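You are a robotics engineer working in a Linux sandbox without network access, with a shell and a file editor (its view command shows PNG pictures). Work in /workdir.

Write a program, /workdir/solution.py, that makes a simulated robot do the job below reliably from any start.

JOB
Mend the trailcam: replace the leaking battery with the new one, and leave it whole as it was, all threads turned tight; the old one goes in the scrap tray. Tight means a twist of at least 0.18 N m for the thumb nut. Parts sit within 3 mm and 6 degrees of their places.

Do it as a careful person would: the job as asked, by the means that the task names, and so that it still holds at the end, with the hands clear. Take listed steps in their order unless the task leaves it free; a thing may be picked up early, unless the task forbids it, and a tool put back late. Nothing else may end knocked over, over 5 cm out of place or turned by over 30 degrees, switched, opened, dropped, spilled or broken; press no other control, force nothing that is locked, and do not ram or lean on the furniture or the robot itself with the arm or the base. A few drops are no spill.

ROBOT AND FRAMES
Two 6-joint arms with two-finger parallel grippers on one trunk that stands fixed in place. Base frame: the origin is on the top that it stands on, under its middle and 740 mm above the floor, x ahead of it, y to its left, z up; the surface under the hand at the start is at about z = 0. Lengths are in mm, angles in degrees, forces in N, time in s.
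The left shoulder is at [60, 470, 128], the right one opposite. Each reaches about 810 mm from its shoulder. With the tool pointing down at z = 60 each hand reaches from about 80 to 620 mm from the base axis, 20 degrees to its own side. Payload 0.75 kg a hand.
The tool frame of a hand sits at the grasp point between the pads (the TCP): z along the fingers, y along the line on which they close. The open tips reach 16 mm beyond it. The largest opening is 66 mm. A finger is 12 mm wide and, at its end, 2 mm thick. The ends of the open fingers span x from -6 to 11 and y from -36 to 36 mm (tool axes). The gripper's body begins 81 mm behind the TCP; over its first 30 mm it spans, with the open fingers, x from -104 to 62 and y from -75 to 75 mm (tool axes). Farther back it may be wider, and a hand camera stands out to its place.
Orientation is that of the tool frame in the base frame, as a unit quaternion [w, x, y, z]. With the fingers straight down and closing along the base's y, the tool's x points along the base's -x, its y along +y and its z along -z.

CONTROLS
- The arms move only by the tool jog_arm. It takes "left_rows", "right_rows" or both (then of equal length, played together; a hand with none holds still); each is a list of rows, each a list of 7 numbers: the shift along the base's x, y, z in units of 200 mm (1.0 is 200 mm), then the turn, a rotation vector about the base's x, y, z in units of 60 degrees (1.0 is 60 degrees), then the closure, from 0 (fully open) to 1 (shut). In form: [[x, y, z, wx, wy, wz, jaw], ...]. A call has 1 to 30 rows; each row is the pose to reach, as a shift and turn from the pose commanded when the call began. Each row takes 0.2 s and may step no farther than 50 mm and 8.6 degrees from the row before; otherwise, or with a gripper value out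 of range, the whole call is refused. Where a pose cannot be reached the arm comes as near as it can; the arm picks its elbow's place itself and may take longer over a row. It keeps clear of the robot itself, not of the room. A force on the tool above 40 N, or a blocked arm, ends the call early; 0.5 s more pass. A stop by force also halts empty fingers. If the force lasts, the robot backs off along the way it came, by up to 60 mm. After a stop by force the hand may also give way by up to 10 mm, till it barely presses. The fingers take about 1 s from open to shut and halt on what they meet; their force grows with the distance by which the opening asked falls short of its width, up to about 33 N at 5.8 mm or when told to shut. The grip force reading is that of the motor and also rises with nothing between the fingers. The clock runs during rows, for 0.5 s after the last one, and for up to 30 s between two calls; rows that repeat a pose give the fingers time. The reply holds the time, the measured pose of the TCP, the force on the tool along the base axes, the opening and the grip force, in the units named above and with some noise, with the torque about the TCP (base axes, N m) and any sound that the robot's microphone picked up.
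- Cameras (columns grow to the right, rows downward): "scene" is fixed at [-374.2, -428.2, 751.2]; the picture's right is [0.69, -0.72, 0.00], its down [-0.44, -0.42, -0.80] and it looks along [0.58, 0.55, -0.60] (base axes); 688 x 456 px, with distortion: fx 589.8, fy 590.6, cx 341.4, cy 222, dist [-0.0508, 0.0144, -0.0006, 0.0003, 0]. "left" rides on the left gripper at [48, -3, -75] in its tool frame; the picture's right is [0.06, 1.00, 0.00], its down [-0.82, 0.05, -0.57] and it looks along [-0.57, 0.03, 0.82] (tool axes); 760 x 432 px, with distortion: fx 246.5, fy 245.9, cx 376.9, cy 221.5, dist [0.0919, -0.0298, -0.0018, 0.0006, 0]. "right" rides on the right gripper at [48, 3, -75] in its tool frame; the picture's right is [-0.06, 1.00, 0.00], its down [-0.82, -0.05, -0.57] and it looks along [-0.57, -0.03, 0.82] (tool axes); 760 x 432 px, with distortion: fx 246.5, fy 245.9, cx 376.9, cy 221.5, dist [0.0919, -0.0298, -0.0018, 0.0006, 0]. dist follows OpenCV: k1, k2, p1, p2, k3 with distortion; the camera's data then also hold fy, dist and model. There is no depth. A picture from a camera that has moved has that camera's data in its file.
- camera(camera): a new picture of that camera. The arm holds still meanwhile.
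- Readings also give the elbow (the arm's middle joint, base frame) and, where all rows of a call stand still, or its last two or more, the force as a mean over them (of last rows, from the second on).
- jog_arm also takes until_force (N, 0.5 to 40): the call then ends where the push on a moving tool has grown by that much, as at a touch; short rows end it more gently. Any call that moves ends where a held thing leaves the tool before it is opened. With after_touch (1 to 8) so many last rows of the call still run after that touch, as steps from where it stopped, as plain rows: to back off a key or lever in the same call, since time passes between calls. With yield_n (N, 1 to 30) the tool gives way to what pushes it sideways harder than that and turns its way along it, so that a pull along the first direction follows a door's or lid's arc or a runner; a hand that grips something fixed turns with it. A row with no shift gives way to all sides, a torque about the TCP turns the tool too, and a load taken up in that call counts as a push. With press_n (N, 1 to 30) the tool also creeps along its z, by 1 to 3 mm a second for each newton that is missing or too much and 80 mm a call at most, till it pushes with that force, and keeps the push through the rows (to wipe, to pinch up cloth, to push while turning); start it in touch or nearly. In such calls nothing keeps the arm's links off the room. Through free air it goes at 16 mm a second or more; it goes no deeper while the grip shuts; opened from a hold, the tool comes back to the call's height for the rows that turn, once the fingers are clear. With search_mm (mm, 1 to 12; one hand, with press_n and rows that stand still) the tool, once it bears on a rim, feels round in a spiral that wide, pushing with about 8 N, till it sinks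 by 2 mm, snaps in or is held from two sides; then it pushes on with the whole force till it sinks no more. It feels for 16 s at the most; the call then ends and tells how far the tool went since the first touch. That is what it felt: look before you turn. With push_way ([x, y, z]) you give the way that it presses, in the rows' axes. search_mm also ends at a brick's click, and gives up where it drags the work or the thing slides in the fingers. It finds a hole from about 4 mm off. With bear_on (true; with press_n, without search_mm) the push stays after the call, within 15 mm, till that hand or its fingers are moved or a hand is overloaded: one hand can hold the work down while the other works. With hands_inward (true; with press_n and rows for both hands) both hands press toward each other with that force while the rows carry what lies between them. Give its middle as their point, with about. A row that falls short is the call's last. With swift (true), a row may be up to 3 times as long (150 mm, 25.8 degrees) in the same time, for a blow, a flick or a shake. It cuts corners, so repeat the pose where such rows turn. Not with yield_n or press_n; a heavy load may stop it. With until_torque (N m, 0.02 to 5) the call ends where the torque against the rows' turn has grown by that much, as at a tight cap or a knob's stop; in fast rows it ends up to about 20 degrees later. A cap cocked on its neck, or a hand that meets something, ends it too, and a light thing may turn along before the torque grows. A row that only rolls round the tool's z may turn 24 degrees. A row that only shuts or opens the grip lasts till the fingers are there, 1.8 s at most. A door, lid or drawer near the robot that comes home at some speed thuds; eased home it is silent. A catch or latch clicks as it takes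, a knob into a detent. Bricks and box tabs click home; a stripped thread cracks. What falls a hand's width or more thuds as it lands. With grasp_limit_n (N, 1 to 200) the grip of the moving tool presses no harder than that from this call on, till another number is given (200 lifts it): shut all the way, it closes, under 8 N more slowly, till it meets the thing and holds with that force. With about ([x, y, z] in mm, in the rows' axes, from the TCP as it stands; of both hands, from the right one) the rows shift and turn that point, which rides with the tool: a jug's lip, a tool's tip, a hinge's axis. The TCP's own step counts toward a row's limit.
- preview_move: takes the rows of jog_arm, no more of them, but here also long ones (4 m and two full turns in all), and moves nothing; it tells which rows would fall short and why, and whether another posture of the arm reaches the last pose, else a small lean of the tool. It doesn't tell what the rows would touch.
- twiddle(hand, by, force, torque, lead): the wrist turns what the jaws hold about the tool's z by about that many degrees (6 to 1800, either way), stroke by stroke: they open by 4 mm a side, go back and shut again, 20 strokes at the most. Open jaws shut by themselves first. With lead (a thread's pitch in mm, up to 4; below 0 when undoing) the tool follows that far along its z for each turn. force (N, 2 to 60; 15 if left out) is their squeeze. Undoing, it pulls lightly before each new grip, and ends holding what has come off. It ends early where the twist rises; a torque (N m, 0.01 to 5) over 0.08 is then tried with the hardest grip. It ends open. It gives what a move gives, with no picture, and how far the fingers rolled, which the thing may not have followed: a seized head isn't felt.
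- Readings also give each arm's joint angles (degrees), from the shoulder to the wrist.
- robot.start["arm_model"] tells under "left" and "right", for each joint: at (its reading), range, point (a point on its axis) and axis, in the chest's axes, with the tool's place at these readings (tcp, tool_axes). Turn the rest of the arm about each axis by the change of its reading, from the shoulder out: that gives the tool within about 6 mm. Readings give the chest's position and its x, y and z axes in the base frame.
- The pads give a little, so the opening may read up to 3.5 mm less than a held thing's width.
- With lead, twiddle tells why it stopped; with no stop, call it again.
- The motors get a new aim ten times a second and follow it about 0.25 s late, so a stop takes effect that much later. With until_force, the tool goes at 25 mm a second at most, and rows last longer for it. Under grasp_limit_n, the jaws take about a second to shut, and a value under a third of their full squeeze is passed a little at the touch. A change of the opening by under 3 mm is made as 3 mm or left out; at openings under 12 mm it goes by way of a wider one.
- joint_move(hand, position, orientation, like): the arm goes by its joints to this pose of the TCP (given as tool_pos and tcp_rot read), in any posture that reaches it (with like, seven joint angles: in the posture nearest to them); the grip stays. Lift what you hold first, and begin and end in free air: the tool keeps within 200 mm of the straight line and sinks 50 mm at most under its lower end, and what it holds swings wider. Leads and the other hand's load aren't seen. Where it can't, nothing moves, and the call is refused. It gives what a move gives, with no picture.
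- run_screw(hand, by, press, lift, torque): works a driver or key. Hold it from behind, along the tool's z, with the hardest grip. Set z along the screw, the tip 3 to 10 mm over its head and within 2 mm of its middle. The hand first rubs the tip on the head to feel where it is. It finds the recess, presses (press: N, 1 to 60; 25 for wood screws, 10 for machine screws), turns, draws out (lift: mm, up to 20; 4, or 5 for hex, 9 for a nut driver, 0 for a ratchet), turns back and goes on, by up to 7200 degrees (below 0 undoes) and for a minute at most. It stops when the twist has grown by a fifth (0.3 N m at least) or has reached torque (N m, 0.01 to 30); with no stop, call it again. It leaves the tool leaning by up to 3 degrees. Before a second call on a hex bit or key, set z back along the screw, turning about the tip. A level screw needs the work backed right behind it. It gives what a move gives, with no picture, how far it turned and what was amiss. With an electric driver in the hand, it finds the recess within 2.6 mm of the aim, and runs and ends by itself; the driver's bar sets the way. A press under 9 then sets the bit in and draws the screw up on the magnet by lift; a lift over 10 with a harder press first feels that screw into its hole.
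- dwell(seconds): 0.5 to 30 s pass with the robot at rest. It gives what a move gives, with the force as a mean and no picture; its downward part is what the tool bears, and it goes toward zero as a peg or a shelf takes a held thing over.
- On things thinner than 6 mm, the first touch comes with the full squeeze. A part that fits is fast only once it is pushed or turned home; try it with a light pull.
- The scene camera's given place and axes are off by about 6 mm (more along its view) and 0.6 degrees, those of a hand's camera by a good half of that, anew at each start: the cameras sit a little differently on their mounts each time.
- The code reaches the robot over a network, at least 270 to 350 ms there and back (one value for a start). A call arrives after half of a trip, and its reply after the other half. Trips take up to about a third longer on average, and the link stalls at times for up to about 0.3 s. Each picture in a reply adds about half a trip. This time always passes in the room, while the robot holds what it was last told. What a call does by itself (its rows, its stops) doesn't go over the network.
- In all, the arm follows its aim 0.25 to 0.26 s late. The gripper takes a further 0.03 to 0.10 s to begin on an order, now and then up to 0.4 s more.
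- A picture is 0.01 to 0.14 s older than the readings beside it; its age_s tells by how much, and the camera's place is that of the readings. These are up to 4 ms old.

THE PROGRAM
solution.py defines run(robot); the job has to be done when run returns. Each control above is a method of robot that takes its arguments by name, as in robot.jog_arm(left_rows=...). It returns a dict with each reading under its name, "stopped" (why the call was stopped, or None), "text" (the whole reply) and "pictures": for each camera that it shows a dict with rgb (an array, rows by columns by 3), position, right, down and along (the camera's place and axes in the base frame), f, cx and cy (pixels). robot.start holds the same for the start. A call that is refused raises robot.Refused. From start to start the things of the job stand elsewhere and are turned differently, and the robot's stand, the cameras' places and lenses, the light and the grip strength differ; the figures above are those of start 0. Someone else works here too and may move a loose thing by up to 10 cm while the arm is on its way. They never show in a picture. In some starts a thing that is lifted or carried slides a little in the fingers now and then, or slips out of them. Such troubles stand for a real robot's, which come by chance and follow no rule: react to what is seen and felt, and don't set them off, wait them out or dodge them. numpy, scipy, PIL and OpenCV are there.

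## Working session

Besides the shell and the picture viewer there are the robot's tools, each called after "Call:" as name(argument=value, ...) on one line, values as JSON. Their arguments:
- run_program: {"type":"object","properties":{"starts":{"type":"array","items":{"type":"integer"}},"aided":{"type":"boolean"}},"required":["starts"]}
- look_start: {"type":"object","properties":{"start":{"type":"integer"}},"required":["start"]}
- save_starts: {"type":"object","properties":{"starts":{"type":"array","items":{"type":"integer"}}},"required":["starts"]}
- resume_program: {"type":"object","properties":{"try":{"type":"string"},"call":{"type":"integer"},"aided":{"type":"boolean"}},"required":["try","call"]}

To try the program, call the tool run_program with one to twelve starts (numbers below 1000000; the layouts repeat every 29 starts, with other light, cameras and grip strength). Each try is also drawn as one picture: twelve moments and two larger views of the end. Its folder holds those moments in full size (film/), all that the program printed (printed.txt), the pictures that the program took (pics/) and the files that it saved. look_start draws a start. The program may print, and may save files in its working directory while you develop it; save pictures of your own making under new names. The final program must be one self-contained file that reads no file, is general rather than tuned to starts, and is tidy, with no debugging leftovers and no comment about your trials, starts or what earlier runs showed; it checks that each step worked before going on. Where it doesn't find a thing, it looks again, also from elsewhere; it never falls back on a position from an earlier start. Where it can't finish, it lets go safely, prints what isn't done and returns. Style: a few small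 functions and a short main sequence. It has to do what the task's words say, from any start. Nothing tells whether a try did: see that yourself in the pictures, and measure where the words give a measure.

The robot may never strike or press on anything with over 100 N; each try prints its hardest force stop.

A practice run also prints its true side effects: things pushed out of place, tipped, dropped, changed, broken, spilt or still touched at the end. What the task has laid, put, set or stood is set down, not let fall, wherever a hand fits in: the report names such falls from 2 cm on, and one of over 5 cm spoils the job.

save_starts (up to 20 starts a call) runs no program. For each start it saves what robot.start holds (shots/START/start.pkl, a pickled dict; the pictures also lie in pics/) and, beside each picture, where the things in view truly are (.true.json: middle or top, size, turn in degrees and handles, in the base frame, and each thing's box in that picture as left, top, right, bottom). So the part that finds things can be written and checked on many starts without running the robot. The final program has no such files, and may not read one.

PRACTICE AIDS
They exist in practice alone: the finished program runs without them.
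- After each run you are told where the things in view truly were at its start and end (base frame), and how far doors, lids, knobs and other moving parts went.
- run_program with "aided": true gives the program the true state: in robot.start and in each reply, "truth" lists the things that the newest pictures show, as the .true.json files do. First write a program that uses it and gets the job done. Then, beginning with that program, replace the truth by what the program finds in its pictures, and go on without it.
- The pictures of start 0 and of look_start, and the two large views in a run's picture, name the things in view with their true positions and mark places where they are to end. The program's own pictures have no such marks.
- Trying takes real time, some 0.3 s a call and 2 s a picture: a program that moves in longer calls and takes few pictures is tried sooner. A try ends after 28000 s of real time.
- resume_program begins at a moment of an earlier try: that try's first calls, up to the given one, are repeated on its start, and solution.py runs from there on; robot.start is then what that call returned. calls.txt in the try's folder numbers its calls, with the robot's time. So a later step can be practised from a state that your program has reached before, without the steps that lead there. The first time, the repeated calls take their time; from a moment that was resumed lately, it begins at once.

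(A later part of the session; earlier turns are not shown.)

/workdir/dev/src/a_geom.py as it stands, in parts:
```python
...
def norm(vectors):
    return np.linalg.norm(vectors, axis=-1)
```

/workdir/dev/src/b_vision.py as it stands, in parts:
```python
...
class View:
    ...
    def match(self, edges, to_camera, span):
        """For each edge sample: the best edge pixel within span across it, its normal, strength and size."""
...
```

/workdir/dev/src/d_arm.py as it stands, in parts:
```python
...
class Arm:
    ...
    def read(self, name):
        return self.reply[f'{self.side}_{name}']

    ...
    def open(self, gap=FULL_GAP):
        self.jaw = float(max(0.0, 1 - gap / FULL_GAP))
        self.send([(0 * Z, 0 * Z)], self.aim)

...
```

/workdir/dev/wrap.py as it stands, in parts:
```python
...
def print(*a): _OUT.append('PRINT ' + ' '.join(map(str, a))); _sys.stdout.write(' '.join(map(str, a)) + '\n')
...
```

```bash
cd /workdir/dev; cat src/d_arm.py
```

```text
# ---------------------------------------------------------------- an arm

UPPER_ARM, ELBOW_BEND, FOREARM, HAND = 305.85, 11.227, 300.0, 199.7
TIP, FULL_GAP, TRUNK_RADIUS, ARM_RADIUS = 18.4, 66.0, 31, 40
MOUNTS = {'left': frame((47.9, -2.9, -73.6), (-28.07, -26.43, 83.65)),
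          'right': frame((48.1, 2.9, -74.8), (-26.86, -28.54, 90.21))}
FINGER_EDGE = np.array([(17.7, 19.7, -28.1), (9.0, -0.3, 16.5), (-1.3, -0.35, 16.5), (-16.7, 3.4, -32.5)])
FINGER_ROOT = np.array([(31, 70, -50), (-25, 5.4, -59), (-25, 70, -59)])
JOINT_SLACK = np.array([0.2, 0.65, 0.45, 0.1, 0.3, 0.25])


def upper_arm(swing, lift):
    """The pose of the upper arm's end, seen from the shoulder."""
    return frame(turn=Z * swing) @ frame(turn=Y * (lift + ELBOW_BEND)) @ frame(Z * UPPER_ARM)


def forward(joints):
    """The tool's pose, seen from the shoulder."""
    swing, lift, elbow, twist, wrist, roll = joints
    return (upper_arm(swing, lift) @ frame(turn=Y * (elbow - ELBOW_BEND))
            @ frame(Z * FOREARM, Z * twist) @ frame(turn=Y * wrist) @ frame(Z * HAND, Z * roll))


def backward(pose):
    """The joints, elbow up, for a pose seen from the shoulder."""
    wrist = apply(pose, -Z * HAND)
    span, swing = norm(wrist), heading(wrist)
    lean = heading((wrist[2], norm(wrist[:2])))
    upper, fore = (np.degrees(np.arccos(min(1, (a * a + span * span - b * b) / (2 * a * span))))
                   for a, b in ((UPPER_ARM, FOREARM), (FOREARM, UPPER_ARM)))
    rest = inv(frame(turn=Z * swing) @ frame(turn=Y * (lean + fore))) @ pose
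    return np.array([swing, lean - upper - ELBOW_BEND, upper + fore + ELBOW_BEND, heading(rest[:2, 2]),
                     np.degrees(np.arccos(rest[2, 2])), heading((-rest[2, 0], rest[2, 1]))])


def yielding(joints, press):
    """How far the soft joints give under the arm's weight while the hand presses down with this force."""
    upper, fore = np.sin(np.radians(joints[1] + np.array([ELBOW_BEND, joints[2]])))
    relief = 0.05 * press
    return np.array([0, (1.05 - relief) * upper + (0.53 - relief) * fore, (0.4 - relief) * fore, 0, 0, 0])


def finger_outline():
    edges = []
    for side in (-1, 1):
        corners = (FINGER_EDGE + Y * FULL_GAP / 2) * (1, side, 1)
        edges += [(a + (b - a) * part, (b - a) / norm(b - a), -side * Y)
                  for a, b in zip(corners, corners[1:]) for part in np.linspace(0.1, 0.9, 24)]
    return np.array(edges)


class Arm:
    """One arm with its camera. Poses are true ones: the readings are corrected by what the pictures have shown.

    errors holds the shift and turn of the arm's stand, the offsets of its joints, the shift and turn of its
    camera, and the shift and turn by which the reading of one picture is off.
    """

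    SPREAD = np.array([30, 30, 6, 0.7, 0.7, 3] + [1, 1, 1, 3, 2.5, 2] + [0.5, 0.5, 0.7, 0.25, 0.25, 0.25]
                      + [0.2, 0.2, 0.2, 0.05, 0.05, 0.05])

    def __init__(self, robot, side):
        self.robot, self.side, self.reply = robot, side, robot.start
        self.outward = 1 if side == 'left' else -1
        self.shoulder = frame((60, 470 * self.outward, 128))
        self.forget_errors()
        self.mount = MOUNTS[side]
        self.bias, self.slack = np.zeros(6), JOINT_SLACK.copy()
        self.aim, self.jaw = None, 0.0
        self.calibrated = False
        self.load, self.hold = None, None

    def forget_errors(self):
        self.errors, self.doubt = np.zeros(24), np.diag(self.SPREAD ** 2)

    def read(self, name):
        return self.reply[f'{self.side}_{name}']

    @property
    def joints(self):
        pose = frame(self.read('tool_pos'), Rotation.from_quat(np.roll(self.read('tcp_rot'), -1)).as_rotvec(True))
        return backward(inv(self.shoulder) @ pose)

    @property
    def pose(self):
        return self.stand(self.errors) @ forward(self.joints + self.errors[6:12])

    @property
    def holding(self):
        return self.load is not None and self.read('finger_gap') > self.load.grip_width - 5

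    def stand(self, errors):
        return self.shoulder @ frame(errors[:3], errors[3:6])

    def solve(self, pose):
        return backward(inv(self.stand(self.errors)) @ pose) - self.errors[6:12]

    def reaches(self, pose):
        _, _, elbow, twist, wrist, roll = abs(self.solve(pose))
        to_trunk = norm(np.linspace(self.shoulder[:2, 3], apply(pose, -Z * HAND)[:2], 20)).min() - TRUNK_RADIUS
        return 28 < elbow < 160 and twist < 80 and 20 < wrist < 122 and roll < 165 and to_trunk > ARM_RADIUS

    def clears(self, pose, obstacles):
        """Whether the forearm passes these points, apart from the arm's own foot, when the hand is at this pose."""
        elbow = (self.shoulder @ upper_arm(*self.solve(pose)[:2]))[:3, 3]
        others = obstacles[norm(obstacles[:, :2] - self.shoulder[:2, 3]) > 100]
        return (cdist(np.linspace(elbow, apply(pose, -Z * HAND), 15), others) > ARM_RADIUS + 10).all()

    def facing(self, point, roll):
        """The pose at this point with the fingers down and the wrist at this roll."""
        return upright(*point, heading(point - self.shoulder[:3, 3]) + 180 - roll) @ DOWN

    def drawn_in(self, pose):
        """The pose, shifted toward the shoulder and eased at the wrist as far as the joints demand."""
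        for _ in range(150):
            _, _, elbow, _, wrist, roll = self.solve(pose)
            if elbow < 32:
                pose = frame((self.shoulder - pose)[:3, 3] * (0.005, 0.005, 0)) @ pose
            elif wrist > 123:
                pose = pose @ frame(turn=-0.5 * frame(turn=-Z * roll)[:3, 1])
            else:
                break
        return pose

    def camera(self, errors, joints):
        return (self.stand(errors) @ forward(joints + errors[6:12])
                @ frame(errors[12:15] + errors[18:21], errors[15:18] + errors[21:]) @ self.mount)

    def look(self):
        view = View(self.robot.camera(camera=self.side)['pictures'][self.side])
        view.joints = backward(inv(self.shoulder) @ view.pose @ inv(MOUNTS[self.side]))
        view.pose = self.camera(self.errors, view.joints)
        for side in (-1, 1):
            corners = (np.vstack([FINGER_EDGE, FINGER_ROOT]) + Y * self.read('finger_gap') / 2) * (1, side, 1)
            hull = cv2.convexHull(np.int32(view.pixels(apply(inv(self.mount), corners))))
            cv2.fillConvexPoly(view.clear, hull, 0)
            cv2.polylines(view.clear, [hull], True, 0, 7)
        return view

    def find_mount(self):
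        """Finds where the camera sits on the hand, by the open fingers in its picture."""
        view, edges = View(self.robot.camera(camera=self.side)['pictures'][self.side]), finger_outline()
        fits = [view.fit(lambda pose: edges, lambda x: inv(frame(x[:3], x[3:]) @ MOUNTS[self.side]), np.zeros(6),
                         np.diag([8, 4, 11, 0.06, 0.06, 0.06]), np.array([a, b, 0.0, 0, 0, 0]))
                for a in (-6, -2, 2, 6) for b in (-3, 0, 3)]
        share, x, _ = max(fits, key=itemgetter(0))
        if share > 0.6:
            self.mount = frame(x[:3], x[3:]) @ MOUNTS[self.side]
        return share > 0.6

    def register(self, view, solids, place):
        """Corrects the arm's errors by a thing of known place in the picture. Returns how well it fits, or 0."""
        def fit(start):
            return view.fit(lambda pose: view.outline(solids, pose), lambda x: inv(self.camera(x, view.joints)) @ place,
                            self.errors, self.doubt, start, (14, 10, 7, 5, 3, 2, 2))
        share, errors, doubt = fit(self.errors)
        if share < 0.9:
            share, errors, doubt = fit(errors)
        if share < 0.78:
            return 0
        self.errors[:18], self.doubt[:18, :18] = errors[:18], doubt[:18, :18]
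        self.doubt[:3, :3] += 0.01 * np.eye(3)
        return share

    def anchor(self):
        """Shifts and turns the frame of all poses so that the arm stands where it should. Returns that change."""
        stand = frame(self.errors[:3], self.errors[3:6])
        level = upright(*self.errors[:2], 0, self.errors[5])
        self.errors[:6] = 0, 0, self.errors[2], *turn_between(np.eye(4), inv(level) @ stand)
        return self.shoulder @ inv(level) @ inv(self.shoulder)

    def correct_height(self, by):
        """Takes in that the fingertips lie lower, by so much, than the camera made them out to be."""
        if abs(by) > 5:
            self.calibrated = False
            raise Mishap('touch and sight disagree')
        self.errors[[2, 14]] -= by

    def send(self, rows, aim, **limits):
        """Plays rows of shift and turn that lead to this aim. Returns whether they ended at the torque asked."""
        rows = [[*map(float, shift / 200), *map(float, turn / 60), self.jaw] for shift, turn in rows]
        self.reply = self.robot.jog_arm(**{f'{self.side}_rows': rows}, **limits)
        stopped = self.reply['stopped']
        self.aim = self.joints if stopped else aim
        if stopped and 'torque' not in stopped:
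            raise Mishap(stopped)
        return bool(stopped)

    def reset_aim(self):
        """In free air: commands the pose that holds the arm where it is, so that the command is known."""
        joints = self.joints
        self.aim, self.bias = joints - yielding(joints, 0), np.zeros(6)
        pose = self.shoulder @ forward(self.aim)
        orientation = np.roll(Rotation.from_matrix(pose[:3, :3]).as_quat(), 1).tolist()
        self.reply = self.robot.joint_move(hand=self.side, position=pose[:3, 3].tolist(), orientation=orientation)

    def move(self, goal, pace=30.0, press=None):
        """Goes straight to a pose, leading each joint by its sag and friction. press: the force that it is to bear."""
        start, end = self.joints, self.solve(goal)
        here, there = forward(start)[:3, 3], forward(end)[:3, 3]
        turn = abs(end - start)[[0, 3, 5]].sum() + abs((end - start)[[1, 2, 4]].sum())
        count = int(max(norm(there - here) / pace, turn / 6.5)) + 1
        aims, way, last = [], np.zeros(6), start
        for part in np.r_[np.linspace(0, 1, count + 1)[1:], 1, 1]:
            pose = forward(start + (end - start) * part)
            pose[:3, 3] = here + (there - here) * part
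            joints = backward(pose)
            way, last = np.clip(way + (joints - last) / 0.1, -1, 1), joints
            aims.append(joints - yielding(joints, press or 0) + self.bias + way * self.slack)
        aims.append(aims[-1] - way * self.slack)
        for part in np.array_split(aims, len(aims) // 24 + 1):
            origin = forward(self.aim)
            self.send([((pose - origin)[:3, 3], turn_between(origin, pose)) for pose in map(forward, part)], part[-1])
        if 'out of reach' in self.reply['text']:
            self.reset_aim()
        elif press is None:
            short = np.clip(end - self.joints, -0.6, 0.6) * (abs(way) > 0.9)
            self.bias += 0.3 * short
            self.slack = np.clip(self.slack + 0.2 * short * way, 0.4 * JOINT_SLACK, 1.8 * JOINT_SLACK)

    def travel(self, goal):
        """Goes to a pose; unless it is close by, high enough for the fingers and their load to clear the trailcam."""
        height = STUD_TOP + 18 + (self.load.grip_height if self.load else TIP)

        def way_up(pose):
            rise = height - pose[2, 3]
            straight = max([0] + [by for by in np.linspace(0, rise, 30) if self.reaches(raised(pose, by))])
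            legs = (straight, raised(pose, straight)), (rise - straight, self.drawn_in(raised(pose, rise)))
            return [end for length, end in legs if length > 3]
        close = norm((goal - self.pose)[:2, 3]) < 38 and norm(turn_between(self.pose, goal)) < 12
        for pose in [goal] if close else way_up(self.pose) + way_up(goal)[::-1] + [goal]:
            self.move(pose, 22 if self.load else 32)

    def settle(self, goal, tip=10.0, within=0.5):
        """Brings the point that lies tip beyond the TCP onto the goal's axis. The last bit is left to the wrist,
        which is finer than the arm. Returns the goal with the slight lean that this takes."""
        point, leaned = apply(goal, Z * tip), goal
        for _ in range(8):
            self.move(leaned, 15)
            wrist = apply(self.pose, -Z * HAND)
            leaned = goal.copy()
            if norm((wrist - apply(goal, -Z * HAND)) * (1, 1, 1.8)) < 2.3:
                axis = (point - wrist) / norm(point - wrist)
                leaned = frame(turn=np.degrees(np.cross(goal[:3, 2], axis))) @ goal
                leaned[:3, 3] = wrist + axis * HAND
                if norm((apply(self.pose, Z * tip) - point)[:2]) < within:
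                    break
        return raised(leaned, goal[2, 3] - leaned[2, 3])

    def lower(self, goal, force):
        """Feels its way down toward and past the goal till it bears with this force. Returns the height left."""
        press, gained = 0.0, 0.0
        start = left = self.pose[2, 3] - goal[2, 3]
        while (press < force - 3 or gained > 0.6) and left > -8:
            step = 6 if press == 0 and 9 < left < start - 9 else 3
            self.move(raised(goal, left - step), step / 2, press)
            gained, left = left - self.pose[2, 3] + goal[2, 3], self.pose[2, 3] - goal[2, 3]
            press = np.clip(press + 1.5 * (step - max(gained, 0)) - 1, 0, force - 3)
        return left

    def roll(self, by, rest=0, **limits):
        """Rolls the wrist alone, clockwise from above, and rests. Returns whether it ended at the torque asked."""
        axis, angles = forward(self.aim)[:3, 2], np.linspace(0, by, int(abs(by) / 21) + 2)[1:]
        rows = [(0 * Z, axis * angle) for angle in [*angles, *[by] * rest]]
        return self.send(rows, self.aim + (0, 0, 0, 0, 0, by), **limits)

    def open(self, gap=FULL_GAP):
        self.jaw = float(max(0.0, 1 - gap / FULL_GAP))
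        self.send([(0 * Z, 0 * Z)], self.aim)

    def shut(self, force=200):
        self.jaw = 1.0
        self.send([(0 * Z, 0 * Z)], self.aim, grasp_limit_n=force)
        return self.read('finger_gap')
```

```bash
cd /workdir/dev; cat src/e_bench.py
```

```text
# ---------------------------------------------------------------- the bench: what stands where

ROBOT_FEET = [(0, 0, 80, 105), (0, 0, TRUNK_RADIUS, 270),  # x, y, radius, height
              *((60, y, radius, height) for y in (-470, 470) for radius, height in ((135, 30), (65, 270)))]
LOOKOUTS, LOOKOUT_HEIGHT = ((200, 110), (300, 200), (130, 260)), 325


def beyond(x, y, half_length, half_width):
    """Distance from a rectangle about the origin; below 0 inside it."""
    dx, dy = abs(x) - half_length, abs(y) - half_width
    return np.hypot(np.maximum(dx, 0), np.maximum(dy, 0)) + np.minimum(np.maximum(dx, dy), 0)


def distance(thing, pose, points):
    """Level distance of points from the thing's footprint."""
    x, y, _ = apply(inv(pose), points).T
    return np.hypot(x, y) - thing.width / 2 if thing.round else beyond(x, y, thing.length / 2, thing.width / 2)


def hand_room(grip, gap, obstacles):
    """Distance, across the fingers, from the hand at this pose to the nearest of these points."""
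    x, y, z = apply(inv(grip), obstacles).T
    body, camera = beyond(x + 21, y, 83, 75)[z < -73], beyond(x - 48, y, 27, 26)[z < -56]
    fingers = beyond(x, y, np.minimum(16 - 0.3 * z, 32), np.minimum(gap / 2 + 12 - 0.45 * z, 75))[z < TIP + 3]
    off_table = apply(grip, [(-104, 0, -81), (66, 0, -62)])[:, 2].min() > 15
    return np.r_[body, camera, fingers, 100 if off_table else -100].min()


def best_grip(arm, part, pose, hold, obstacles, least_room=-6, most_lean=0):
    """The part's pose, turned to suit the arm if it is round, and the hand's pose on it; None, None if there is none.

    hold is the part's pose in the hand. A hand that may lean from it may also take the part the other way round.
    """
    near, tall = obstacles[norm((obstacles - pose[:3, 3])[:, :2]) < 260], obstacles[obstacles[:, 2] > 150]
    options = []
    for yaw in range(0, 360, 10 if part.round else 180 if most_lean else 360):
        turned = pose @ upright(0, 0, 0, yaw)
        for lean in range(-most_lean, most_lean + 1, 15):
            grip = turned @ inv(hold) @ frame(Z * (12 - abs(lean) / 15), Y * lean) @ frame(-Z * 12)
            room = hand_room(grip, part.grip_width + 20, near)
            if room > least_room and arm.reaches(grip) and arm.reaches(raised(grip, 65)) and arm.clears(grip, tall):
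                *_, twist, _, roll = abs(arm.solve(grip))
                strain = 0.8 * abs(lean) + 0.05 * twist + (0.02 * roll if part.round else yaw / 15)
                options.append((min(4 * room, room + 24, 44) - strain, turned if part.round else pose, grip))
    return max(options, key=itemgetter(0), default=[None] * 3)[1:]


class Bench:
    """The two arms, the nearer one first, and what is known of the things."""

    def __init__(self, robot):
        self.robot, self.arms = robot, [Arm(robot, 'left'), Arm(robot, 'right')]
        self.trailcam = Thing('trailcam', [block(136, 52, 0, 165)], 'green')
        self.tray = Thing('scrap tray', TRAY, 'red')
        self.nuts = [Part('thumb nut', NUT, 'grey', (x, 165), grip_height=21, entry=12, home=8.7)
                     for x in (STUD_X, -STUD_X)]
        self.cover = Part('cover', COVER, 'green', (0, 125), grip_height=35, entry=52, home=2.2)
        self.bar = Part('contact bar', BAR, 'red', (0, 147), grip_height=24, entry=30, home=8)
        self.cells = [Battery('battery', -30), Battery('leaking battery', 0), Battery('battery', 30)]
        self.new_cell = Battery('new battery', 0, grip_height=40, rise=None)
        self.parts = [*self.nuts, self.cover, self.bar, *self.cells, self.new_cell]
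        self.camouflage = None  # tells the ends of the cover apart
        self.bare = np.zeros(len(SQUARES), bool)
        self.spots = (SQUARES[:, :2] % 18 == 0).all(1) & (SQUARES[:, 0] > 40)  # where parts may be laid aside

    def seat(self, part):
        return self.trailcam.pose @ part.place

    def assembly(self):
        """The solids of the trailcam as it now is."""
        return BODY + [solid.at(raised(part.place, part.rise))
                       for part in self.parts if part.rise is not None for solid in part.solids]

    def standing(self, but):
        things = self.trailcam, self.tray, *self.parts
        return [thing for thing in things if thing.pose is not None and thing is not but]

    def note_place(self, thing, pose):
        """Records where a thing stands; the table close round it hides nothing else."""
        thing.pose = pose
        self.bare |= distance(thing, pose, SQUARES) < 12 + thing.height / 5

    def free_squares(self, but):
        """The squares that were seen bare, and on which nothing is known to stand but this thing."""
        free = closed(self.bare.reshape(GRID.shape[:2]), 5) > 0
        free[[0, -1]] = free[:, [0, -1]] = False
        return np.all([free.ravel(), norm(SQUARES) > TRUNK_RADIUS]
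                      + [distance(thing, thing.pose, SQUARES) > 3 for thing in self.standing(but)], axis=0)

    def heights(self, but):
        """How high things stand on each square. What is not known is taken to rise steeply, as the leaflet does."""
        taken = ~self.free_squares(but)
        depth = cv2.dilate(np.float32(taken).reshape(GRID.shape[:2]), np.ones((25, 1)))
        for column in range(1, depth.shape[1]):
            depth[:, column] *= depth[:, column - 1] + 1
        heights = 25 + 11 * depth.ravel()
        for x, y, radius, height in ROBOT_FEET:
            heights[norm(SQUARES[:, :2] - (x, y)) < radius] = height
        for thing in self.standing(but):
            heights[distance(thing, thing.pose, SQUARES) <= 3] = 123 if thing is self.trailcam else thing.height
        return (heights * taken).reshape(GRID.shape[:2])

    def obstacles(self, but):
        """Points on the sides of all that stands on the table but this thing."""
        heights, points = self.heights(but), []
        for level in range(0, 270, 30):
            rim = (heights > level) > cv2.erode(np.uint8(heights > level), None)
            points.append(GRID[rim] + np.outer(np.minimum(heights[rim], level + 30), Z))
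        upper = [solid.samples[::4, 0] for solid in self.assembly()[len(BODY):]]
        studs = drum(3, 150, STUD_TOP, [(-STUD_X, 0), (STUD_X, 0)]).corners
        return np.vstack(points + [apply(self.trailcam.pose, np.vstack(upper + [studs]))])

    def free_spot(self, giver, taker):
        """A pose on the bare table, near the trailcam, where the giver can stand its load and the taker get at it."""
        part, spots = giver.load, []
        obstacles = self.obstacles(part)
        for at in SQUARES[self.free_squares(part) & self.spots]:
            reach = {arm: norm((at - arm.shoulder[:3, 3])[:2]) for arm in self.arms}
            if 200 < reach[giver] < 550 and 200 < reach[taker] < 640:
                near = obstacles[norm((obstacles - at)[:, :2]) < 200]
                far = 0.5 * norm(at - self.trailcam.pose[:3, 3]) + 2 * max(reach[giver], reach[taker], 440)
                shared = max(reach.values()) < 620  # kept for passing things from hand to hand
                for pose in (upright(*at, yaw) for yaw in range(0, 1 if part.round else 360, 30)):
                    gaps = distance(part, pose, near)
                    gap, to_tall = np.r_[gaps, 60].min(), np.r_[gaps[near[:, 2] > 100], 130].min()
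                    if gap > 25 and (part.round or abs(taker.solve(pose @ part.grip)[5]) < 110):
                        spots.append((far + 250 * shared - 4 * gap - 2 * to_tall, pose))
        for room, lean in ((25, 0), (10, 0), (10, 30), (0, 30)):
            for _, pose in sorted(spots, key=itemgetter(0))[:500]:
                if best_grip(taker, part, pose, inv(part.grip), obstacles, room, lean)[0] is not None:
                    pose, _ = best_grip(giver, part, pose, giver.hold, obstacles, room)
                    if pose is not None:
                        return pose
        raise Failed(f'there is no free place for the {part.name}')

    def use(self, arm):
        """Makes this arm the one at work, with the other out of its way."""
        if arm is not self.arm:
            withdraw(self.arm)
        self.arm = arm
        if not arm.calibrated:
            survey(self, arm)
        return arm


def withdraw(arm):
    arm.travel(arm.drawn_in(raised(arm.pose, LOOKOUT_HEIGHT - arm.pose[2, 3])))
    arm.move(arm.facing((270, 420 * arm.outward, LOOKOUT_HEIGHT), 0))


# ---------------------------------------------------------------- finding things

def look_round(arm, x, y):
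    """Pictures to all sides from above this place."""
    views = []
    if not arm.load:
        arm.open()
    for roll in (-144, -72, 0, 72, 144):
        arm.travel(arm.drawn_in(arm.facing((max(x, 130), y, LOOKOUT_HEIGHT), roll)))
        views.append(arm.look())
    return views


def look_at(arm, point):
    """Pictures from all sides of what stands under this point, taken one by one."""
    for roll in (140, 80, 25, -25, -80, -140):
        arm.travel(arm.drawn_in(arm.facing(point, roll) @ frame(X * 60, Y * 4 * np.sign(roll))))
        yield arm.look()


def lock_on(bench, arm, views, solids):
    """Gives the arm its first fix on the trailcam, by the sighting that the pictures bear out best."""
    def fix(sighting):
        _, pose, first = sighting
        known = pose if bench.trailcam.pose is None else bench.trailcam.pose
        arm.forget_errors()
        arm.errors[:3] = (known - pose)[:3, 3]
        if norm(arm.errors[:3]) < 90 and arm.register(first, solids, known):
            return sum(arm.register(view, solids, known) for view in views), known
        arm.forget_errors()
        return 0, None
    shape = Thing('trailcam', [block(136, 52, 0, 125 if bench.cover.rise is None else 165)], 'green')
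    seen = sorted([(*sighting, view) for view in views for sighting in sightings(view, shape)], key=itemgetter(0))
    return fix(max(seen[-5:], key=lambda sighting: fix(sighting)[0]))[1] if seen else None


def find_trailcam(bench, arm, solids):
    """Looks round from one place after another till the trailcam is seen. Returns its pose and the pictures."""
    arm.forget_errors()
    arm.open()
    mounted = arm.find_mount()
    for x, y in LOOKOUTS:
        views = look_round(arm, x, y * arm.outward)
        mounted = arm.find_mount() or mounted
        pose = lock_on(bench, arm, views, solids) if mounted else None
        if pose is not None:
            return pose, views
    raise Failed('the trailcam was not found')


def survey(bench, arm):
    """Learns the arm's errors from the trailcam, and notes the bare table, the tray and the new battery."""
    solids = bench.assembly()
    pose, views = find_trailcam(bench, arm, solids)
    misfits = []
    for view in look_at(arm, apply(pose, Z * 220)):
        views.append(view)
        if not arm.register(view, solids, pose):
            misfits.append(view)
    if sum(not arm.register(view, solids, pose) for view in misfits) > 1:
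        raise Mishap('the pictures of the trailcam disagree')
    arm.calibrated = True
    if bench.trailcam.pose is None:
        bench.note_place(bench.trailcam, arm.anchor() @ pose)
    for view in views:
        view.pose = arm.camera(arm.errors, view.joints)
        bench.bare |= view.shows('table', SQUARES)
    for thing in (bench.tray, bench.new_cell):
        if thing.pose is None and bench.cover.rise == 0 and bench.new_cell.rise is None:
            spot(bench, thing, views)


def in_sight(bench, thing, pose, eye):
    """Whether the line of sight to the thing's top is clear of the others that could be taken for it."""
    top = apply(pose, Z * thing.height)
    for other in bench.standing(thing):
        line = np.linspace(top, eye + (top - eye) * (eye[2] - other.height) / (eye[2] - top[2]), 9)
        if thing.colour in (other.colour, 'label') and distance(other, other.pose, line).min() < 5:
            return False
    return True


def best_sighting(bench, thing, views, least=0.5):
    """Merit and pose of the likeliest place of the thing in these pictures; None for the pose if there is none."""
    where, found = thing.pose is None or bench.free_squares(thing), [(-1, None)]
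    for view in views:
        for _, pose in sightings(view, thing, where):
            score = np.mean(sorted(other.likeness(thing, pose) for other in views)[-2:])
            on_plate = distance(bench.trailcam, bench.trailcam.pose, pose[:3, 3]) < 19
            if score > least and not on_plate and in_sight(bench, thing, pose, view.pose[:3, 3]):
                last = view.pose if thing.pose is None else thing.pose
                found.append((score - norm((pose - last)[:2, 3]) / 1000, pose))
    return max(found, key=itemgetter(0))


def spot(bench, thing, views):
    """Notes where these pictures show the thing. Returns whether they do."""
    _, pose = best_sighting(bench, thing, views)
    if pose is not None:
        reversed_ = thing.pose is not None and pose[:3, 0] @ thing.pose[:3, 0] < 0
        bench.note_place(thing, pose @ upright(0, 0, 0, 180 * reversed_))
    return pose is not None


def spot_battery(bench, cell, views):
    """As spot, for a battery that may have fallen over: notes whether it lies, and where its dark minus end is."""
    def merit(lying):
        cell.regard_as(lying)
        return best_sighting(bench, cell, views, 0.65 if lying else 0.5)[0]
    cell.regard_as(lying=max((False, True), key=merit))
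    seen, end = spot(bench, cell, views), block(5, 16, 20, 22).samples[:, 0] + X * 18
    cell.pose = min(cell.pose, cell.pose @ upright(0, 0, 0, 180),
                    key=lambda pose: sum(view.likeness(cell, pose) * view.tone(apply(pose, end))[0] for view in views))
    return seen


def search(bench, thing):
    """Looks for a thing from above where it was, then from elsewhere."""
    arms = [bench.arm] if bench.arm.load else bench.arms
    last = [] if thing.pose is None else [(bench.arm, *thing.pose[:2, 3])]
    for arm, x, y in last + [(arm, x, y * arm.outward) for arm in arms for x, y in LOOKOUTS]:
        views = look_round(bench.use(arm), x, y)
        if (spot_battery if last and isinstance(thing, Battery) else spot)(bench, thing, views):
            return
    raise Failed(f'the {thing.name} was not found')


def hover(bench, arm, thing):
    """Brings the hand over a thing on the table, following it if it has been moved.

    Returns the poses of part and hand for taking it, or for setting the load on it; None, None if this arm can't.
    """
    for _ in range(6):
        part, hold, lean = (arm.load, arm.hold, 0) if arm.load else (thing, inv(thing.grip), 30)
        viewpoint = frame((-10, 0, -170) if arm.load else (20 * (part.length > 100), 0, -100))
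        pose, grip = best_grip(bench.use(arm), part, thing.pose, hold, bench.obstacles(thing), most_lean=lean)
        if pose is None:
            return None, None
        arm.travel(arm.drawn_in(grip @ viewpoint))
        view = arm.look()
        if not spot(bench, thing, [view]):
            search(bench, thing)
        elif norm((thing.pose - pose)[:2, 3]) < 12 and (part.round or norm(turn_between(thing.pose, pose)) < 10):
            exact = measure(view, thing, thing.pose, [5, 4, 0.5, 0.3, 0.3, 0.01 if thing.round else 4])
            exact = upright(*exact[:3, 3], heading((pose if part.round else exact)[:, 0]))
            if thing is not bench.cover or camouflage(view, exact) @ (bench.camouflage - bench.camouflage[::-1]) >= 0:
                return exact, exact @ inv(pose) @ grip
            thing.pose = exact @ upright(0, 0, 0, 180)
    raise Failed(f'the {thing.name} was not found')


def check_leak(bench):
    """Makes sure that the crusted, greenish battery is the middle one, which stands plus end up like the new one."""
    arm = bench.use(bench.arms[0])
    for yaw in (90, 0, -90):
        arm.travel(arm.drawn_in(bench.trailcam.pose @ upright(0, 0, 215, yaw) @ DOWN))
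        view = arm.look()
        tops = np.array([view.tone(apply(bench.seat(cell), drum(8, 47, 48).corners)) for cell in bench.cells])
        one, middle, other = np.log(tops + 6) @ (-0.5, 1, -0.5)
        if middle > max(one, other) + 0.025:
            return
    raise Failed('the middle battery does not seem to be the leaking one')
```

```bash
cd /workdir/dev; cat src/a_geom.py src/b_vision.py src/c_things.py
```

```text
"""Mends the trailcam: opens it, swaps its leaking battery for the new one, and closes it tight again.

The hand cameras fit the things' outlines. The trailcam's outline also corrects the arms' readings.
Heights and seats are checked by touch, the nuts by their twist. The sequence is in run, at the end.
"""
from operator import itemgetter

import cv2
import numpy as np
from scipy.spatial import ConvexHull
from scipy.spatial.distance import cdist
from scipy.spatial.transform import Rotation

X, Y, Z = np.eye(3)
DOWN = np.diag([1.0, -1, -1, 1])  # turns an upright frame into that of a hand with its fingers down


class Failed(Exception):
    """A step that cannot be finished."""


class Mishap(Failed):
    """A step that went wrong and can be tried again."""


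# ---------------------------------------------------------------- frames

def frame(at=(0, 0, 0), turn=(0, 0, 0)):
    """4x4 pose from a place and a rotation vector in degrees."""
    pose = np.eye(4)
    pose[:3, :3] = cv2.Rodrigues(np.radians(np.array(turn, float)))[0]
    pose[:3, 3] = at
    return pose


def upright(x, y, z=0.0, yaw=0.0):
    return frame((x, y, z), Z * yaw)


def raised(pose, by):
    return frame(Z * by) @ pose


def beneath(pose):
    """The upright pose on the table under this one."""
    return upright(*pose[:2, 3], 0, heading(pose[:, 0]))


def inv(pose):
    return np.linalg.inv(pose)


def apply(pose, points):
    return np.asarray(points, float) @ pose[:3, :3].T + pose[:3, 3]


def turn_between(a, b):
    """Rotation vector (base axes, degrees) that takes pose a's axes to pose b's."""
    return Rotation.from_matrix(b[:3, :3] @ a[:3, :3].T).as_rotvec(degrees=True)


def heading(vector):
    return np.degrees(np.arctan2(vector[1], vector[0]))


def norm(vectors):
    return np.linalg.norm(vectors, axis=-1)

# ---------------------------------------------------------------- outlines in pictures

class Solid:
    """A convex piece of a thing, with sample points along its edges."""

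    def __init__(self, corners):
        self.corners = np.array(corners, float)
        hull = ConvexHull(self.corners)
        self.planes = np.unique(hull.equations.round(6), axis=0)
        samples = []
        for i, others in enumerate(hull.neighbors):
            for j in others[others > i]:
                one, two = hull.equations[[i, j], :3]
                if one @ two < 0.9999:
                    a, b = self.corners[np.intersect1d(hull.simplices[i], hull.simplices[j])]
                    count = int(np.ceil(norm(b - a) / 1.5))
                    samples += [(a + (b - a) * (k + 0.5) / count, (b - a) / norm(b - a), one, two)
                                for k in range(count)]
        self.samples = np.array(samples)

    def at(self, pose):
        return Solid(apply(pose, self.corners))

    def rim(self, eye):
        """Point, tangent and outward direction of the edges that bound the solid as seen from eye."""
        facing = np.einsum('nij,nj->ni', self.samples[:, 2:], eye - self.samples[:, 0]) > 0
        point, tangent, one, two = self.samples[facing[:, 0] != facing[:, 1]].transpose(1, 0, 2)
        outward = np.cross(tangent, eye - point)
        outward *= (np.sign((outward * (one + two)).sum(1)) / (norm(outward) + 1e-9))[:, None]
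        return np.stack([point, tangent, outward], 1)

    def meets(self, points, eye, reach=np.inf):
        """Whether the line of sight through each point meets the solid, within reach times the point's distance."""
        height = self.planes[:, :3] @ eye + self.planes[:, 3]
        slope = (points - eye) @ self.planes[:, :3].T + 1e-9
        cross = -height / slope
        return np.where(slope < 0, cross, 0).max(1) < np.where(slope > 0, cross, reach).min(1)


def block(length, width, low, high):
    return Solid([(x * length / 2, y * width / 2, z) for x in (-1, 1) for y in (-1, 1) for z in (low, high)])


def drum(radius, low, high, centres=((0, 0),)):
    """An upright cylinder, or with several centres a block with rounded corners."""
    return Solid([(x + radius * np.cos(a), y + radius * np.sin(a), z)
                  for x, y in centres for a in np.radians(range(0, 360, 10)) for z in (low, high)])


def sample(image, pixels):
    """Image values at pixels (any leading shape); zero outside."""
    flat = np.asarray(pixels, np.float32).reshape(-1, 2)
    padded = np.resize(flat, (len(flat) // 1000 + 1, 1000, 2))
    values = cv2.remap(image, padded, None, cv2.INTER_LINEAR).reshape(-1, *image.shape[2:])
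    return values[:len(flat)].reshape(pixels.shape[:-1] + image.shape[2:])


def closed(mask, size):
    """The mask with its gaps of up to this size filled."""
    return cv2.morphologyEx(np.uint8(mask), cv2.MORPH_CLOSE, np.ones((size, size)))


def joined(mask, seeds):
    """The pieces of the mask that hold a seed."""
    labels = cv2.connectedComponents(mask, connectivity=4)[1]
    return mask & np.isin(labels, labels[seeds])


def colour_masks(rgb):
    """Masks of the colours that matter, judged against the yellow table in the same picture."""
    logs = np.log(cv2.GaussianBlur(rgb, (0, 0), 0.8) + 6)
    warm, yellow, light = logs[..., 0] - logs[..., 1], logs[..., 1] - logs[..., 2], logs.mean(2)
    table = (yellow > min(0.3, yellow.max() - 0.1)) & (abs(warm - 0.2) < 0.25) & (light > np.median(light))
    warm, yellow, light = (tone - np.median(tone[table]) for tone in (warm, yellow, light))
    table = closed((abs(warm - 0.02) < 0.13) & (abs(yellow - 0.02) < 0.22) & (light > -1.0), 3)
    green = closed((warm < -0.09) & (yellow > -0.38) & (light < -0.25), 3)
    grey = closed((yellow < -0.22) & (warm < 0.1), 3)
    gold, dull = (yellow > 0.25) & (warm < 0.25), (warm < -0.06) & (light < -0.1)
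    return {'table': joined(table, closed(1 - table, 35) == 0),  # without the small drawings on the leaflet
            'green': closed(1 - closed(1 - green, 3), 15),  # with the spots of the camouflage
            'label': closed(grey | gold | dull, 15),  # the side of a battery
            'red': closed(warm > 0.33, 3),
            'grey': grey}


class View:
    """A picture with its lens. pose is the camera's place; clear masks out the fingers."""

    CHANNELS = np.array([[0.4, 1.0, 0.0], [0.45, -1.0, 1.0], [0.15, 0.0, -1.0]], np.float32)  # light, red, yellow

    def __init__(self, picture):
        self.rgb = cv2.GaussianBlur(np.asarray(picture['rgb'], np.float32), (0, 0), 0.7)
        self.focal = np.array([picture['f'], picture.get('fy', picture['f'])])
        self.centre = np.array([picture['cx'], picture['cy']])
        self.dist = np.array(picture.get('dist', np.zeros(5)), float)
        self.pose = frame(picture['position'])
        self.pose[:3, :3] = Rotation.from_matrix([picture[key] for key in ('right', 'down', 'along')]).as_matrix().T
        self.clear = np.zeros(self.rgb.shape[:2], np.uint8)
        self.clear[3:-3, 3:-3] = 1
        self.colours = colour_masks(self.rgb)

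    def pixels(self, points):
        """Pixels of points given in the camera's frame."""
        k1, k2, p1, p2, k3 = self.dist
        x, y = points[:, :2].T / np.maximum(points[:, 2], 1.0)
        r2 = np.minimum(x * x + y * y, 3.2)
        gain = 1 + r2 * (k1 + r2 * (k2 + r2 * k3))
        bent = np.c_[x * gain + 2 * p1 * x * y + p2 * (r2 + 2 * x * x),
                     y * gain + 2 * p2 * x * y + p1 * (r2 + 2 * y * y)]
        return np.clip(bent * self.focal + self.centre, -2e4, 2e4)

    def shows(self, colour, points):
        """Which of these points are in sight and have the colour."""
        return sample(self.colours[colour] & self.clear, self.pixels(apply(inv(self.pose), points))) > 0

    def tone(self, points):
        """The typical red, green and blue at these points."""
        return np.median(sample(self.rgb, self.pixels(apply(inv(self.pose), points))), axis=0)

    def outline(self, solids, to_camera):
        """Samples of a thing's silhouette, where this picture should show it."""
        eye = inv(to_camera)[:3, 3]
        edges = np.concatenate([solid.rim(eye) for solid in solids])
        edges = edges[sample(self.clear, self.pixels(apply(to_camera, edges[:, 0]))) > 0]
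        for solid in solids:
            edges = edges[~solid.meets(edges[:, 0] + 0.5 * edges[:, 2], eye)]
        return edges

    def trace(self, edges, to_camera):
        """Edge samples in the picture: pixel, unit tangent, outward unit normal, and pixels per mm of edge."""
        at = self.pixels(apply(to_camera, edges[:, 0]))
        along, outward = (self.pixels(apply(to_camera, edges[:, 0] + edges[:, k])) - at for k in (1, 2))
        size = norm(along) + 1e-9
        along /= size[:, None]
        across = along[:, ::-1] * (1, -1)
        return at, along, across * np.sign((across * outward).sum(1, keepdims=True)), size

    def match(self, edges, to_camera, span):
        """For each edge sample: the best edge pixel within span across it, its normal, strength and size."""
        at, along, across, size = self.trace(edges, to_camera)
        steps = np.arange(-span - 1.5, span + 1.6, 0.5)
        line = at[:, None] + steps[:, None] * across[:, None]
        tone = sum(sample(self.rgb, line + k * along[:, None]) for k in (-1.5, 0, 1.5)) @ self.CHANNELS / 3
        change = tone[:, 4:] - tone[:, :-4]
        slope, free = norm(change), sample(self.clear, line) > 0
        before, here, after = slope[:, :-2], slope[:, 1:-1], slope[:, 2:]
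        peak = (here >= before) & (here > after) & free[:, :-6] & free[:, 6:]
        onto_table = np.where(change[:, 1:-1, 2] > 0, 1, 0.25)
        contrast = peak * here * onto_table / (tone[..., 0].mean(1, keepdims=True) + 20)
        best = np.arange(len(at)), (contrast * np.exp(-(steps[3:-3] / span) ** 2)).argmax(1)
        refine = (after - before)[best] / np.maximum(2 * here - before - after, 1e-3)[best] / 4
        offset = steps[3:-3][best[1]] + np.clip(refine, -0.25, 0.25)
        strength = np.clip((contrast[best] - 0.04) / 0.12, 0, 1)
        return at + offset[:, None] * across, across, strength, np.minimum(size, 1.5)

    def fit(self, outline, to_camera, mean, doubt, start=None, spans=(10, 7, 5, 3, 2, 2)):
        """Finds the parameters x, of this prior mean and covariance, that lay an outline on the picture's edges.

        to_camera(x) is the thing's pose in the camera and outline(pose) its edge samples.
        Returns the share of the outline that lies on an edge, x, and the covariance of x.
        """
        x, prior = mean if start is None else start, np.linalg.inv(doubt)
        for span in spans:
            edges = outline(to_camera(x))
            if len(edges) < 15:
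                return 0.0, mean, doubt
            found, across, strength, size = self.match(edges, to_camera(x), span)
            miss, *nudged = [((self.pixels(apply(to_camera(x + nudge), edges[:, 0])) - found) * across).sum(1)
                             for nudge in np.vstack([0 * x, np.eye(len(x)) * 0.01])]
            slopes, step = (np.transpose(nudged) - miss[:, None]) / 0.01, 0 * x
            for cut in np.linspace(1.5, 0.6, 6) * span:
                weight = 0.3 * strength * size * np.clip(1 - ((miss + slopes @ step) / cut) ** 2, 0, 1) ** 2
                known = slopes.T * weight @ slopes + prior
                step = -np.linalg.solve(known, slopes.T @ (weight * miss) + prior @ (x - mean))
            x = x + step
        share = np.average((abs(miss + slopes @ step) < 1.0) & (strength > 0.2), weights=size)
        return share, x, np.linalg.inv(known)

    def likeness(self, thing, pose):
        """How well the thing's colour fills its silhouette at this pose and stays out of a ring round it."""
        to_camera = inv(self.pose) @ pose
        shapes = [self.pixels(apply(to_camera, solid.corners)) for solid in thing.patch]
        ring = int(np.clip(7 * self.focal[0] / norm(to_camera[:3, 3]), 3, 15))
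        low = np.clip(np.vstack(shapes).min(0) - ring - 1, 0, None).astype(int)
        high = np.clip(np.vstack(shapes).max(0) + ring + 2, 0, None).astype(int)
        window = np.s_[low[1]:high[1], low[0]:high[0]]
        clear, colour = self.clear[window], self.colours[thing.colour][window]
        if not clear.any():
            return 0.0
        inside = np.zeros_like(clear)
        hulls = [cv2.convexHull(np.int32((shape - low) * 8)) for shape in shapes]
        for hull in hulls:
            cv2.fillConvexPoly(inside, hull, 1, shift=3)
        around = (cv2.dilate(inside, np.ones((2 * ring + 1,) * 2)) - inside) & clear
        area = max(inside.sum(), max(map(cv2.contourArea, hulls)) / 64)
        inside &= clear
        return (inside & colour).sum() / max(inside.sum(), 0.75 * area) - (around & colour).sum() / (around.sum() + 1)


# ---------------------------------------------------------------- the things

GRID = np.stack(np.meshgrid(np.arange(-150, 700, 6.0), np.arange(-750, 750, 6.0), 0), -1)[:, :, 0]
SQUARES = GRID.reshape(-1, 3)  # the table, square by square
STUD_X, STUD_TOP, TRAY_FLOOR, PAD_MIDDLE = 56, 177, 4, 3
BODY = [block(150, 90, 0, 3), block(133, 51.3, 3, 94), block(136, 52, 94, 125)]
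NUT = [drum(13.15, 6, 16.7), drum(8, 0, 6)]
COVER = [block(136, 52, 0, 40)]
BAR = [block(60, 14, 4.5, 12.5), block(126, 18, 0, 4.5)]
CELL = [drum(13, 0, 48), drum(4, 48, 50)]
TRAY = [drum(8, 0, 25, [(x, y) for x in (-47, 47) for y in (-34.5, 34.5)])]


class Thing:
    """Its frame is at the middle of its foot, x along its length. pose: where it stands on the table, if known."""

    def __init__(self, name, solids, colour):
        self.name, self.pose = name, None
        self.shape(solids, colour)

    def shape(self, solids, colour):
        self.solids, self.colour = solids, colour
        self.length, self.width, self.height = np.ptp(np.vstack([solid.corners for solid in solids]), axis=0)
        self.round = self.length < 1.1 * self.width
        top = solids[0].corners[:, 2].max()
        self.patch = [drum(self.width / 2, top - 2, top)] if self.round else solids  # what shows its colour


class Part(Thing):
    """A thing that belongs at place (x, z) on the trailcam. It is held across its first solid, at grip_height.

    Heights over its place: from entry on it is clear of the trailcam; under home it is past all that could hold
    it up; rise is where it now sits, None while it is off.
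    """

    def __init__(self, name, solids, colour, place, grip_height, entry, home, rise=0):
        super().__init__(name, solids, colour)
        self.place, self.entry, self.home, self.rise = upright(place[0], 0, place[1]), entry, home, rise
        self.grip_height, self.grip_width = grip_height, np.ptp(solids[0].corners[:, 1])
        self.grip, self.lying = frame(Z * grip_height) @ DOWN, False


class Battery(Part):
    """It stands plus end up. If it lies, x is toward its minus end, and it is gripped aslant, so as to be stood up."""

    FALLEN = frame((25, 0, 13), -Y * 90)
    ASLANT = upright(-11, 0, 12.5) @ DOWN @ frame(turn=Y * 35) @ frame(-Z * 12)

    def __init__(self, name, x, grip_height=53.5, rise=0):
        super().__init__(name, CELL, 'grey', (x, 97), grip_height, entry=50, home=12, rise=rise)
        self.grip = self.straight = frame(-X * PAD_MIDDLE) @ self.grip

    def regard_as(self, lying):
        self.shape(*([solid.at(self.FALLEN) for solid in CELL], 'label') if lying else (CELL, 'grey'))
        self.grip, self.lying = self.ASLANT if lying else self.straight, lying
        self.grip_height = self.grip[2, 3]


def climb(view, thing, pose):
    """Moves a guess of a thing's pose uphill in likeness."""
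    best = view.likeness(thing, pose)
    ways = np.array([(1, 0, 0, 0), (0, 1, 0, 0)] + [(0, 0, 0, 1)] * (not thing.round))
    for stride in (16, 8, 8, 4, 2, 12, 6, 3, 1.5, 1):
        for way in np.vstack([ways, -ways]):
            score = view.likeness(thing, pose @ upright(*stride * way))
            if score > best:
                best, pose = score, pose @ upright(*stride * way)
    return best, pose


def sightings(view, thing, where=True):
    """Likeness and pose, the best first, of what looks like the thing near its place or on these squares."""
    floor, found = (0, []) if thing.pose is None else (thing.pose[2, 3], [climb(view, thing, thing.pose)])
    patches = view.shows(thing.colour, SQUARES + Z * (floor + thing.patch[0].corners[:, 2].mean())) & where
    count, labels = cv2.connectedComponents(np.uint8(patches).reshape(GRID.shape[:2]), connectivity=4)
    for patch in (GRID[labels == label] for label in range(1, count)):
        if 36 * len(patch) > 0.25 * thing.length * thing.width:
            guesses = [upright(*patch.mean(0)[:2], floor, yaw) for yaw in range(0, 1 if thing.round else 180, 15)]
            guesses.sort(key=lambda pose: -view.likeness(thing, pose))
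            found.append(max((climb(view, thing, pose) for pose in guesses[:3]), key=itemgetter(0)))
    return sorted(found, key=itemgetter(0), reverse=True)


def measure(view, thing, pose, spread, drops=(0,)):
    """The thing's pose by its outline, sought near this pose and so far below; unchanged if no outline fits."""
    def posed(x):
        return pose @ frame(x[:3] + Z * (thing.height - 6), x[3:]) @ frame(-Z * (thing.height - 6))
    fits = [view.fit(lambda to_camera: view.outline(thing.solids, to_camera), lambda x: inv(view.pose) @ posed(x),
                     np.zeros(6), np.diag(np.square(spread)), np.array([0, 0, -drop, 0, 0, 0.0])) for drop in drops]
    share, x, _ = max(fits, key=lambda fit: fit[0] - 0.01 * norm(fit[1]))
    return posed(x) if share > 0.65 else pose


def camouflage(view, pose):
    """The light and dark spots on the top of the cover at this pose, from end to end; zero where they are hidden."""
    top = apply(inv(view.pose) @ pose, [(x, y, 40) for x in range(-38, 39, 2) for y in range(-22, 23, 2)])
    red, seen = sample(view.rgb, view.pixels(top))[:, 0], sample(view.clear, view.pixels(top))
    return (red - red @ seen / max(seen.sum(), 1)) * seen


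def locate(views, part, seat, others):
    """The pose of the part over its seat, upright or askew among these other solids; None if it isn't seen there."""
    def posed(x):
        middle = Z * part.height / 2
        return seat @ frame(x[:3] + middle, X * x[3]) @ frame(turn=(0, *x[4:])) @ frame(-middle)

    def in_view(view, to_camera):
        edges = view.outline(part.solids, to_camera)
        points = apply(view.pose @ to_camera, edges[:, 0])
        return edges[~np.any([solid.meets(points, view.pose[:3, 3], 0.98) for solid in others], axis=0)]

    def refine(x, spans):
        for span in spans:
            doubt, shares = np.diag([25, 25, 25, 60, 30, 0.01 if part.round else 30]), []
            for view in views:
                share, x, doubt = view.fit(lambda to_camera: in_view(view, to_camera),
                                           lambda x: inv(view.pose) @ posed(x), x, doubt, spans=[span])
                shares.append(share)
        return np.mean(shares) * (x[2] > -4 and abs(x[0]) < 20), x  # not on a neighbour or the body itself
    fits = sorted((refine(np.array([0, y, z, tilt, 0, 0.0]), (14, 8, 4)) for y in (-10, 0, 10)
                   for z in range(0, part.entry + 5, 10) for tilt in range(-80, 81, 20)), key=itemgetter(0))
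    share, x = max((refine(x, (8, 5, 3, 2)) for _, x in fits[-12:]), key=itemgetter(0))
    return posed(x) if share > 0.6 else None
```

```bash
cd /workdir; cat > dev/t_force.py <<'EOF'
import re, glob, sys, numpy as np
rows = []
for f in sorted(glob.glob('runs/039_*/out.txt') + glob.glob('runs/041_*/out.txt')):
    prev = None
    lines = open(f).read().split('\n')
    for i, l in enumerate(lines):
        m = re.match(r'(\d+) (\S+) t=\S+ (\w) p=\[(.*?)\] j7=\S+ F=\[(.*?)\]', l)
        if not m: continue
        p = np.array(eval(m[4])); F = np.array(eval(m[5]))
        if 'lower/move' in m[2] and prev is not None:
            reach = np.hypot(p[0]-60, p[1]-(470 if m[3]=='l' else -470))
            rows.append((F[2], prev[2]-p[2], reach, m[2], f, m[1], lines[i+1].split('press')[-1], np.linalg.norm(F)))
        prev = p
print(len(rows))
moving = [r for r in rows if r[1] > 0.6]; stalled = [r for r in rows if r[1] <= 0.6]
print('moving', np.percentile([r[0] for r in moving], [50, 90, 99, 100]))
print('stalled', np.percentile([r[0] for r in stalled], [10, 50, 90, 99, 100]))
for r in sorted(rows, reverse=True)[:40]:
    print('%.1f gained %.1f reach %.0f' % r[:3], r[3], r[4][5:17], r[5], r[6], '%.1f' % r[7])
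for lo in range(180, 620, 40):
    s = [r[0] for r in stalled if lo <= r[2] < lo+40]
    if s: print(lo, len(s), np.round(np.percentile(s, [10, 50, 90, 100]), 1))
EOF
python3 dev/t_force.py
```

```text
3114
moving [-1.6    2.77   7.721 19.9  ]
stalled [ 0.1    5.4   12.01  20.205 27.8  ]
27.8 gained 0.1 reach 199 take/pick_up/feel_table/lower/move 041_start159 635  0.0 30.1
26.1 gained 0.0 reach 200 take/pick_up/feel_table/lower/move 041_start159 653  3.3 29.2
25.6 gained 0.0 reach 233 take/pick_up/feel_table/lower/move 041_start169 602  4.0 26.6
25.0 gained 0.0 reach 202 take/pick_up/feel_table/lower/move 041_start164 582  3.2 26.1
24.9 gained 0.1 reach 234 take/pick_up/feel_table/lower/move 039_start146 471  3.6 25.8
24.4 gained 0.1 reach 200 take/pick_up/feel_table/lower/move 041_start159 652  0.0 27.2
22.6 gained 0.0 reach 217 take/pick_up/feel_table/lower/move 041_start162 505  3.5 23.7
22.6 gained 0.0 reach 212 take/pick_up/feel_table/lower/move 041_start166 603  3.6 26.4
21.9 gained 0.4 reach 200 remove/set_down/lower/move 041_start159 122  4.9 25.0
21.2 gained 0.1 reach 212 take/pick_up/feel_table/lower/move 041_start166 602  0.3 23.8
20.3 gained 0.3 reach 200 remove/set_down/lower/move 041_start159 121  1.8 23.3
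19.9 gained 0.7 reach 206 remove/set_down/lower/move 041_start159 222  0.0 20.2
19.8 gained 0.1 reach 216 take/pick_up/feel_table/lower/move 039_start147 497  2.3 22.5
19.6 gained 0.1 reach 229 take/pick_up/feel_table/lower/move 039_start151 528  3.1 21.0
19.3 gained 0.0 reach 221 take/pick_up/feel_table/lower/move 041_start163 523  3.2 20.4
19.1 gained 0.1 reach 213 remove/set_down/lower/move 041_start163 232  4.9 19.4
19.1 gained 0.1 reach 211 remove/set_down/lower/move 041_start166 120  0.2 19.5
18.5 gained 0.0 reach 217 take/pick_up/feel_table/lower/move 041_start162 504  0.0 22.0
18.3 gained 0.0 reach 236 take/pick_up/feel_table/lower/move 041_start161 480  3.4 18.3
18.1 gained 0.1 reach 216 take/pick_up/feel_table/lower/move 039_start154 421  0.0 19.0
17.8 gained 0.0 reach 191 take/pick_up/feel_table/lower/move 039_start155 375  3.2 17.8
17.1 gained 0.2 reach 200 take/pick_up/feel_table/lower/move 041_start164 463  3.0 17.1
17.0 gained 0.0 reach 278 take/pick_up/feel_table/lower/move 041_start160 474  3.5 17.7
16.7 gained 0.1 reach 203 remove/set_down/lower/move 039_start158 267  3.2 19.4
16.5 gained 0.1 reach 225 take/pick_up/feel_table/lower/move 039_start158 505  0.0 17.7
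16.4 gained 0.4 reach 202 remove/set_down/lower/move 041_start165 195  2.4 19.8
16.3 gained 0.4 reach 200 remove/set_down/lower/move 041_start164 204  3.2 19.0
16.3 gained 0.1 reach 259 remove/set_down/lower/move 039_start153 116  5.0 16.4
15.9 gained 0.1 reach 207 take/pick_up/feel_table/lower/move 041_start159 498  0.0 16.0
15.7 gained 0.2 reach 229 remove/set_down/lower/move 039_start155 215  3.2 19.1
15.6 gained 0.2 reach 191 take/pick_up/feel_table/lower/move 039_start155 374  0.0 16.0
15.5 gained 0.4 reach 218 remove/set_down/lower/move 039_start147 216  3.3 18.9
15.5 gained 0.3 reach 233 remove/set_down/lower/move 041_start161 215  0.0 16.3
15.5 gained 0.1 reach 214 take/pick_up/feel_table/lower/move 039_start137 477  4.9 16.8
15.5 gained 0.0 reach 216 take/pick_up/feel_table/lower/move 039_start154 422  3.4 18.8
15.4 gained 0.1 reach 226 take/hand_over/set_down/lower/move 041_start168 315  3.2 15.5
15.3 gained 0.2 reach 202 take/pick_up/feel_table/lower/move 041_start164 581  0.0 17.7
15.3 gained 0.1 reach 225 remove/set_down/lower/move 039_start158 207  3.0 18.8
15.3 gained 0.0 reach 245 take/pick_up/feel_table/lower/move 041_start160 360  0.0 15.9
15.2 gained 0.0 reach 209 remove/set_down/lower/move 039_start158 116  4.3 17.5
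180 75 [ 8.4 13.8 20.8 27.8]
220 90 [ 7.2 10.9 15.4 25.6]
260 73 [ 4.1  8.  12.1 17. ]
300 37 [ 3.2  6.5 10.3 13.9]
340 82 [ 1.6  5.9  8.6 12.5]
380 258 [ 0.1  4.4  9.4 13. ]
420 217 [-0.9  3.6  8.8 12.7]
460 148 [-0.5  3.9  9.3 12.2]
500 24 [-0.8  2.5  7.3  9.5]
540 14 [-0.3  2.3  6.5  8.2]
```

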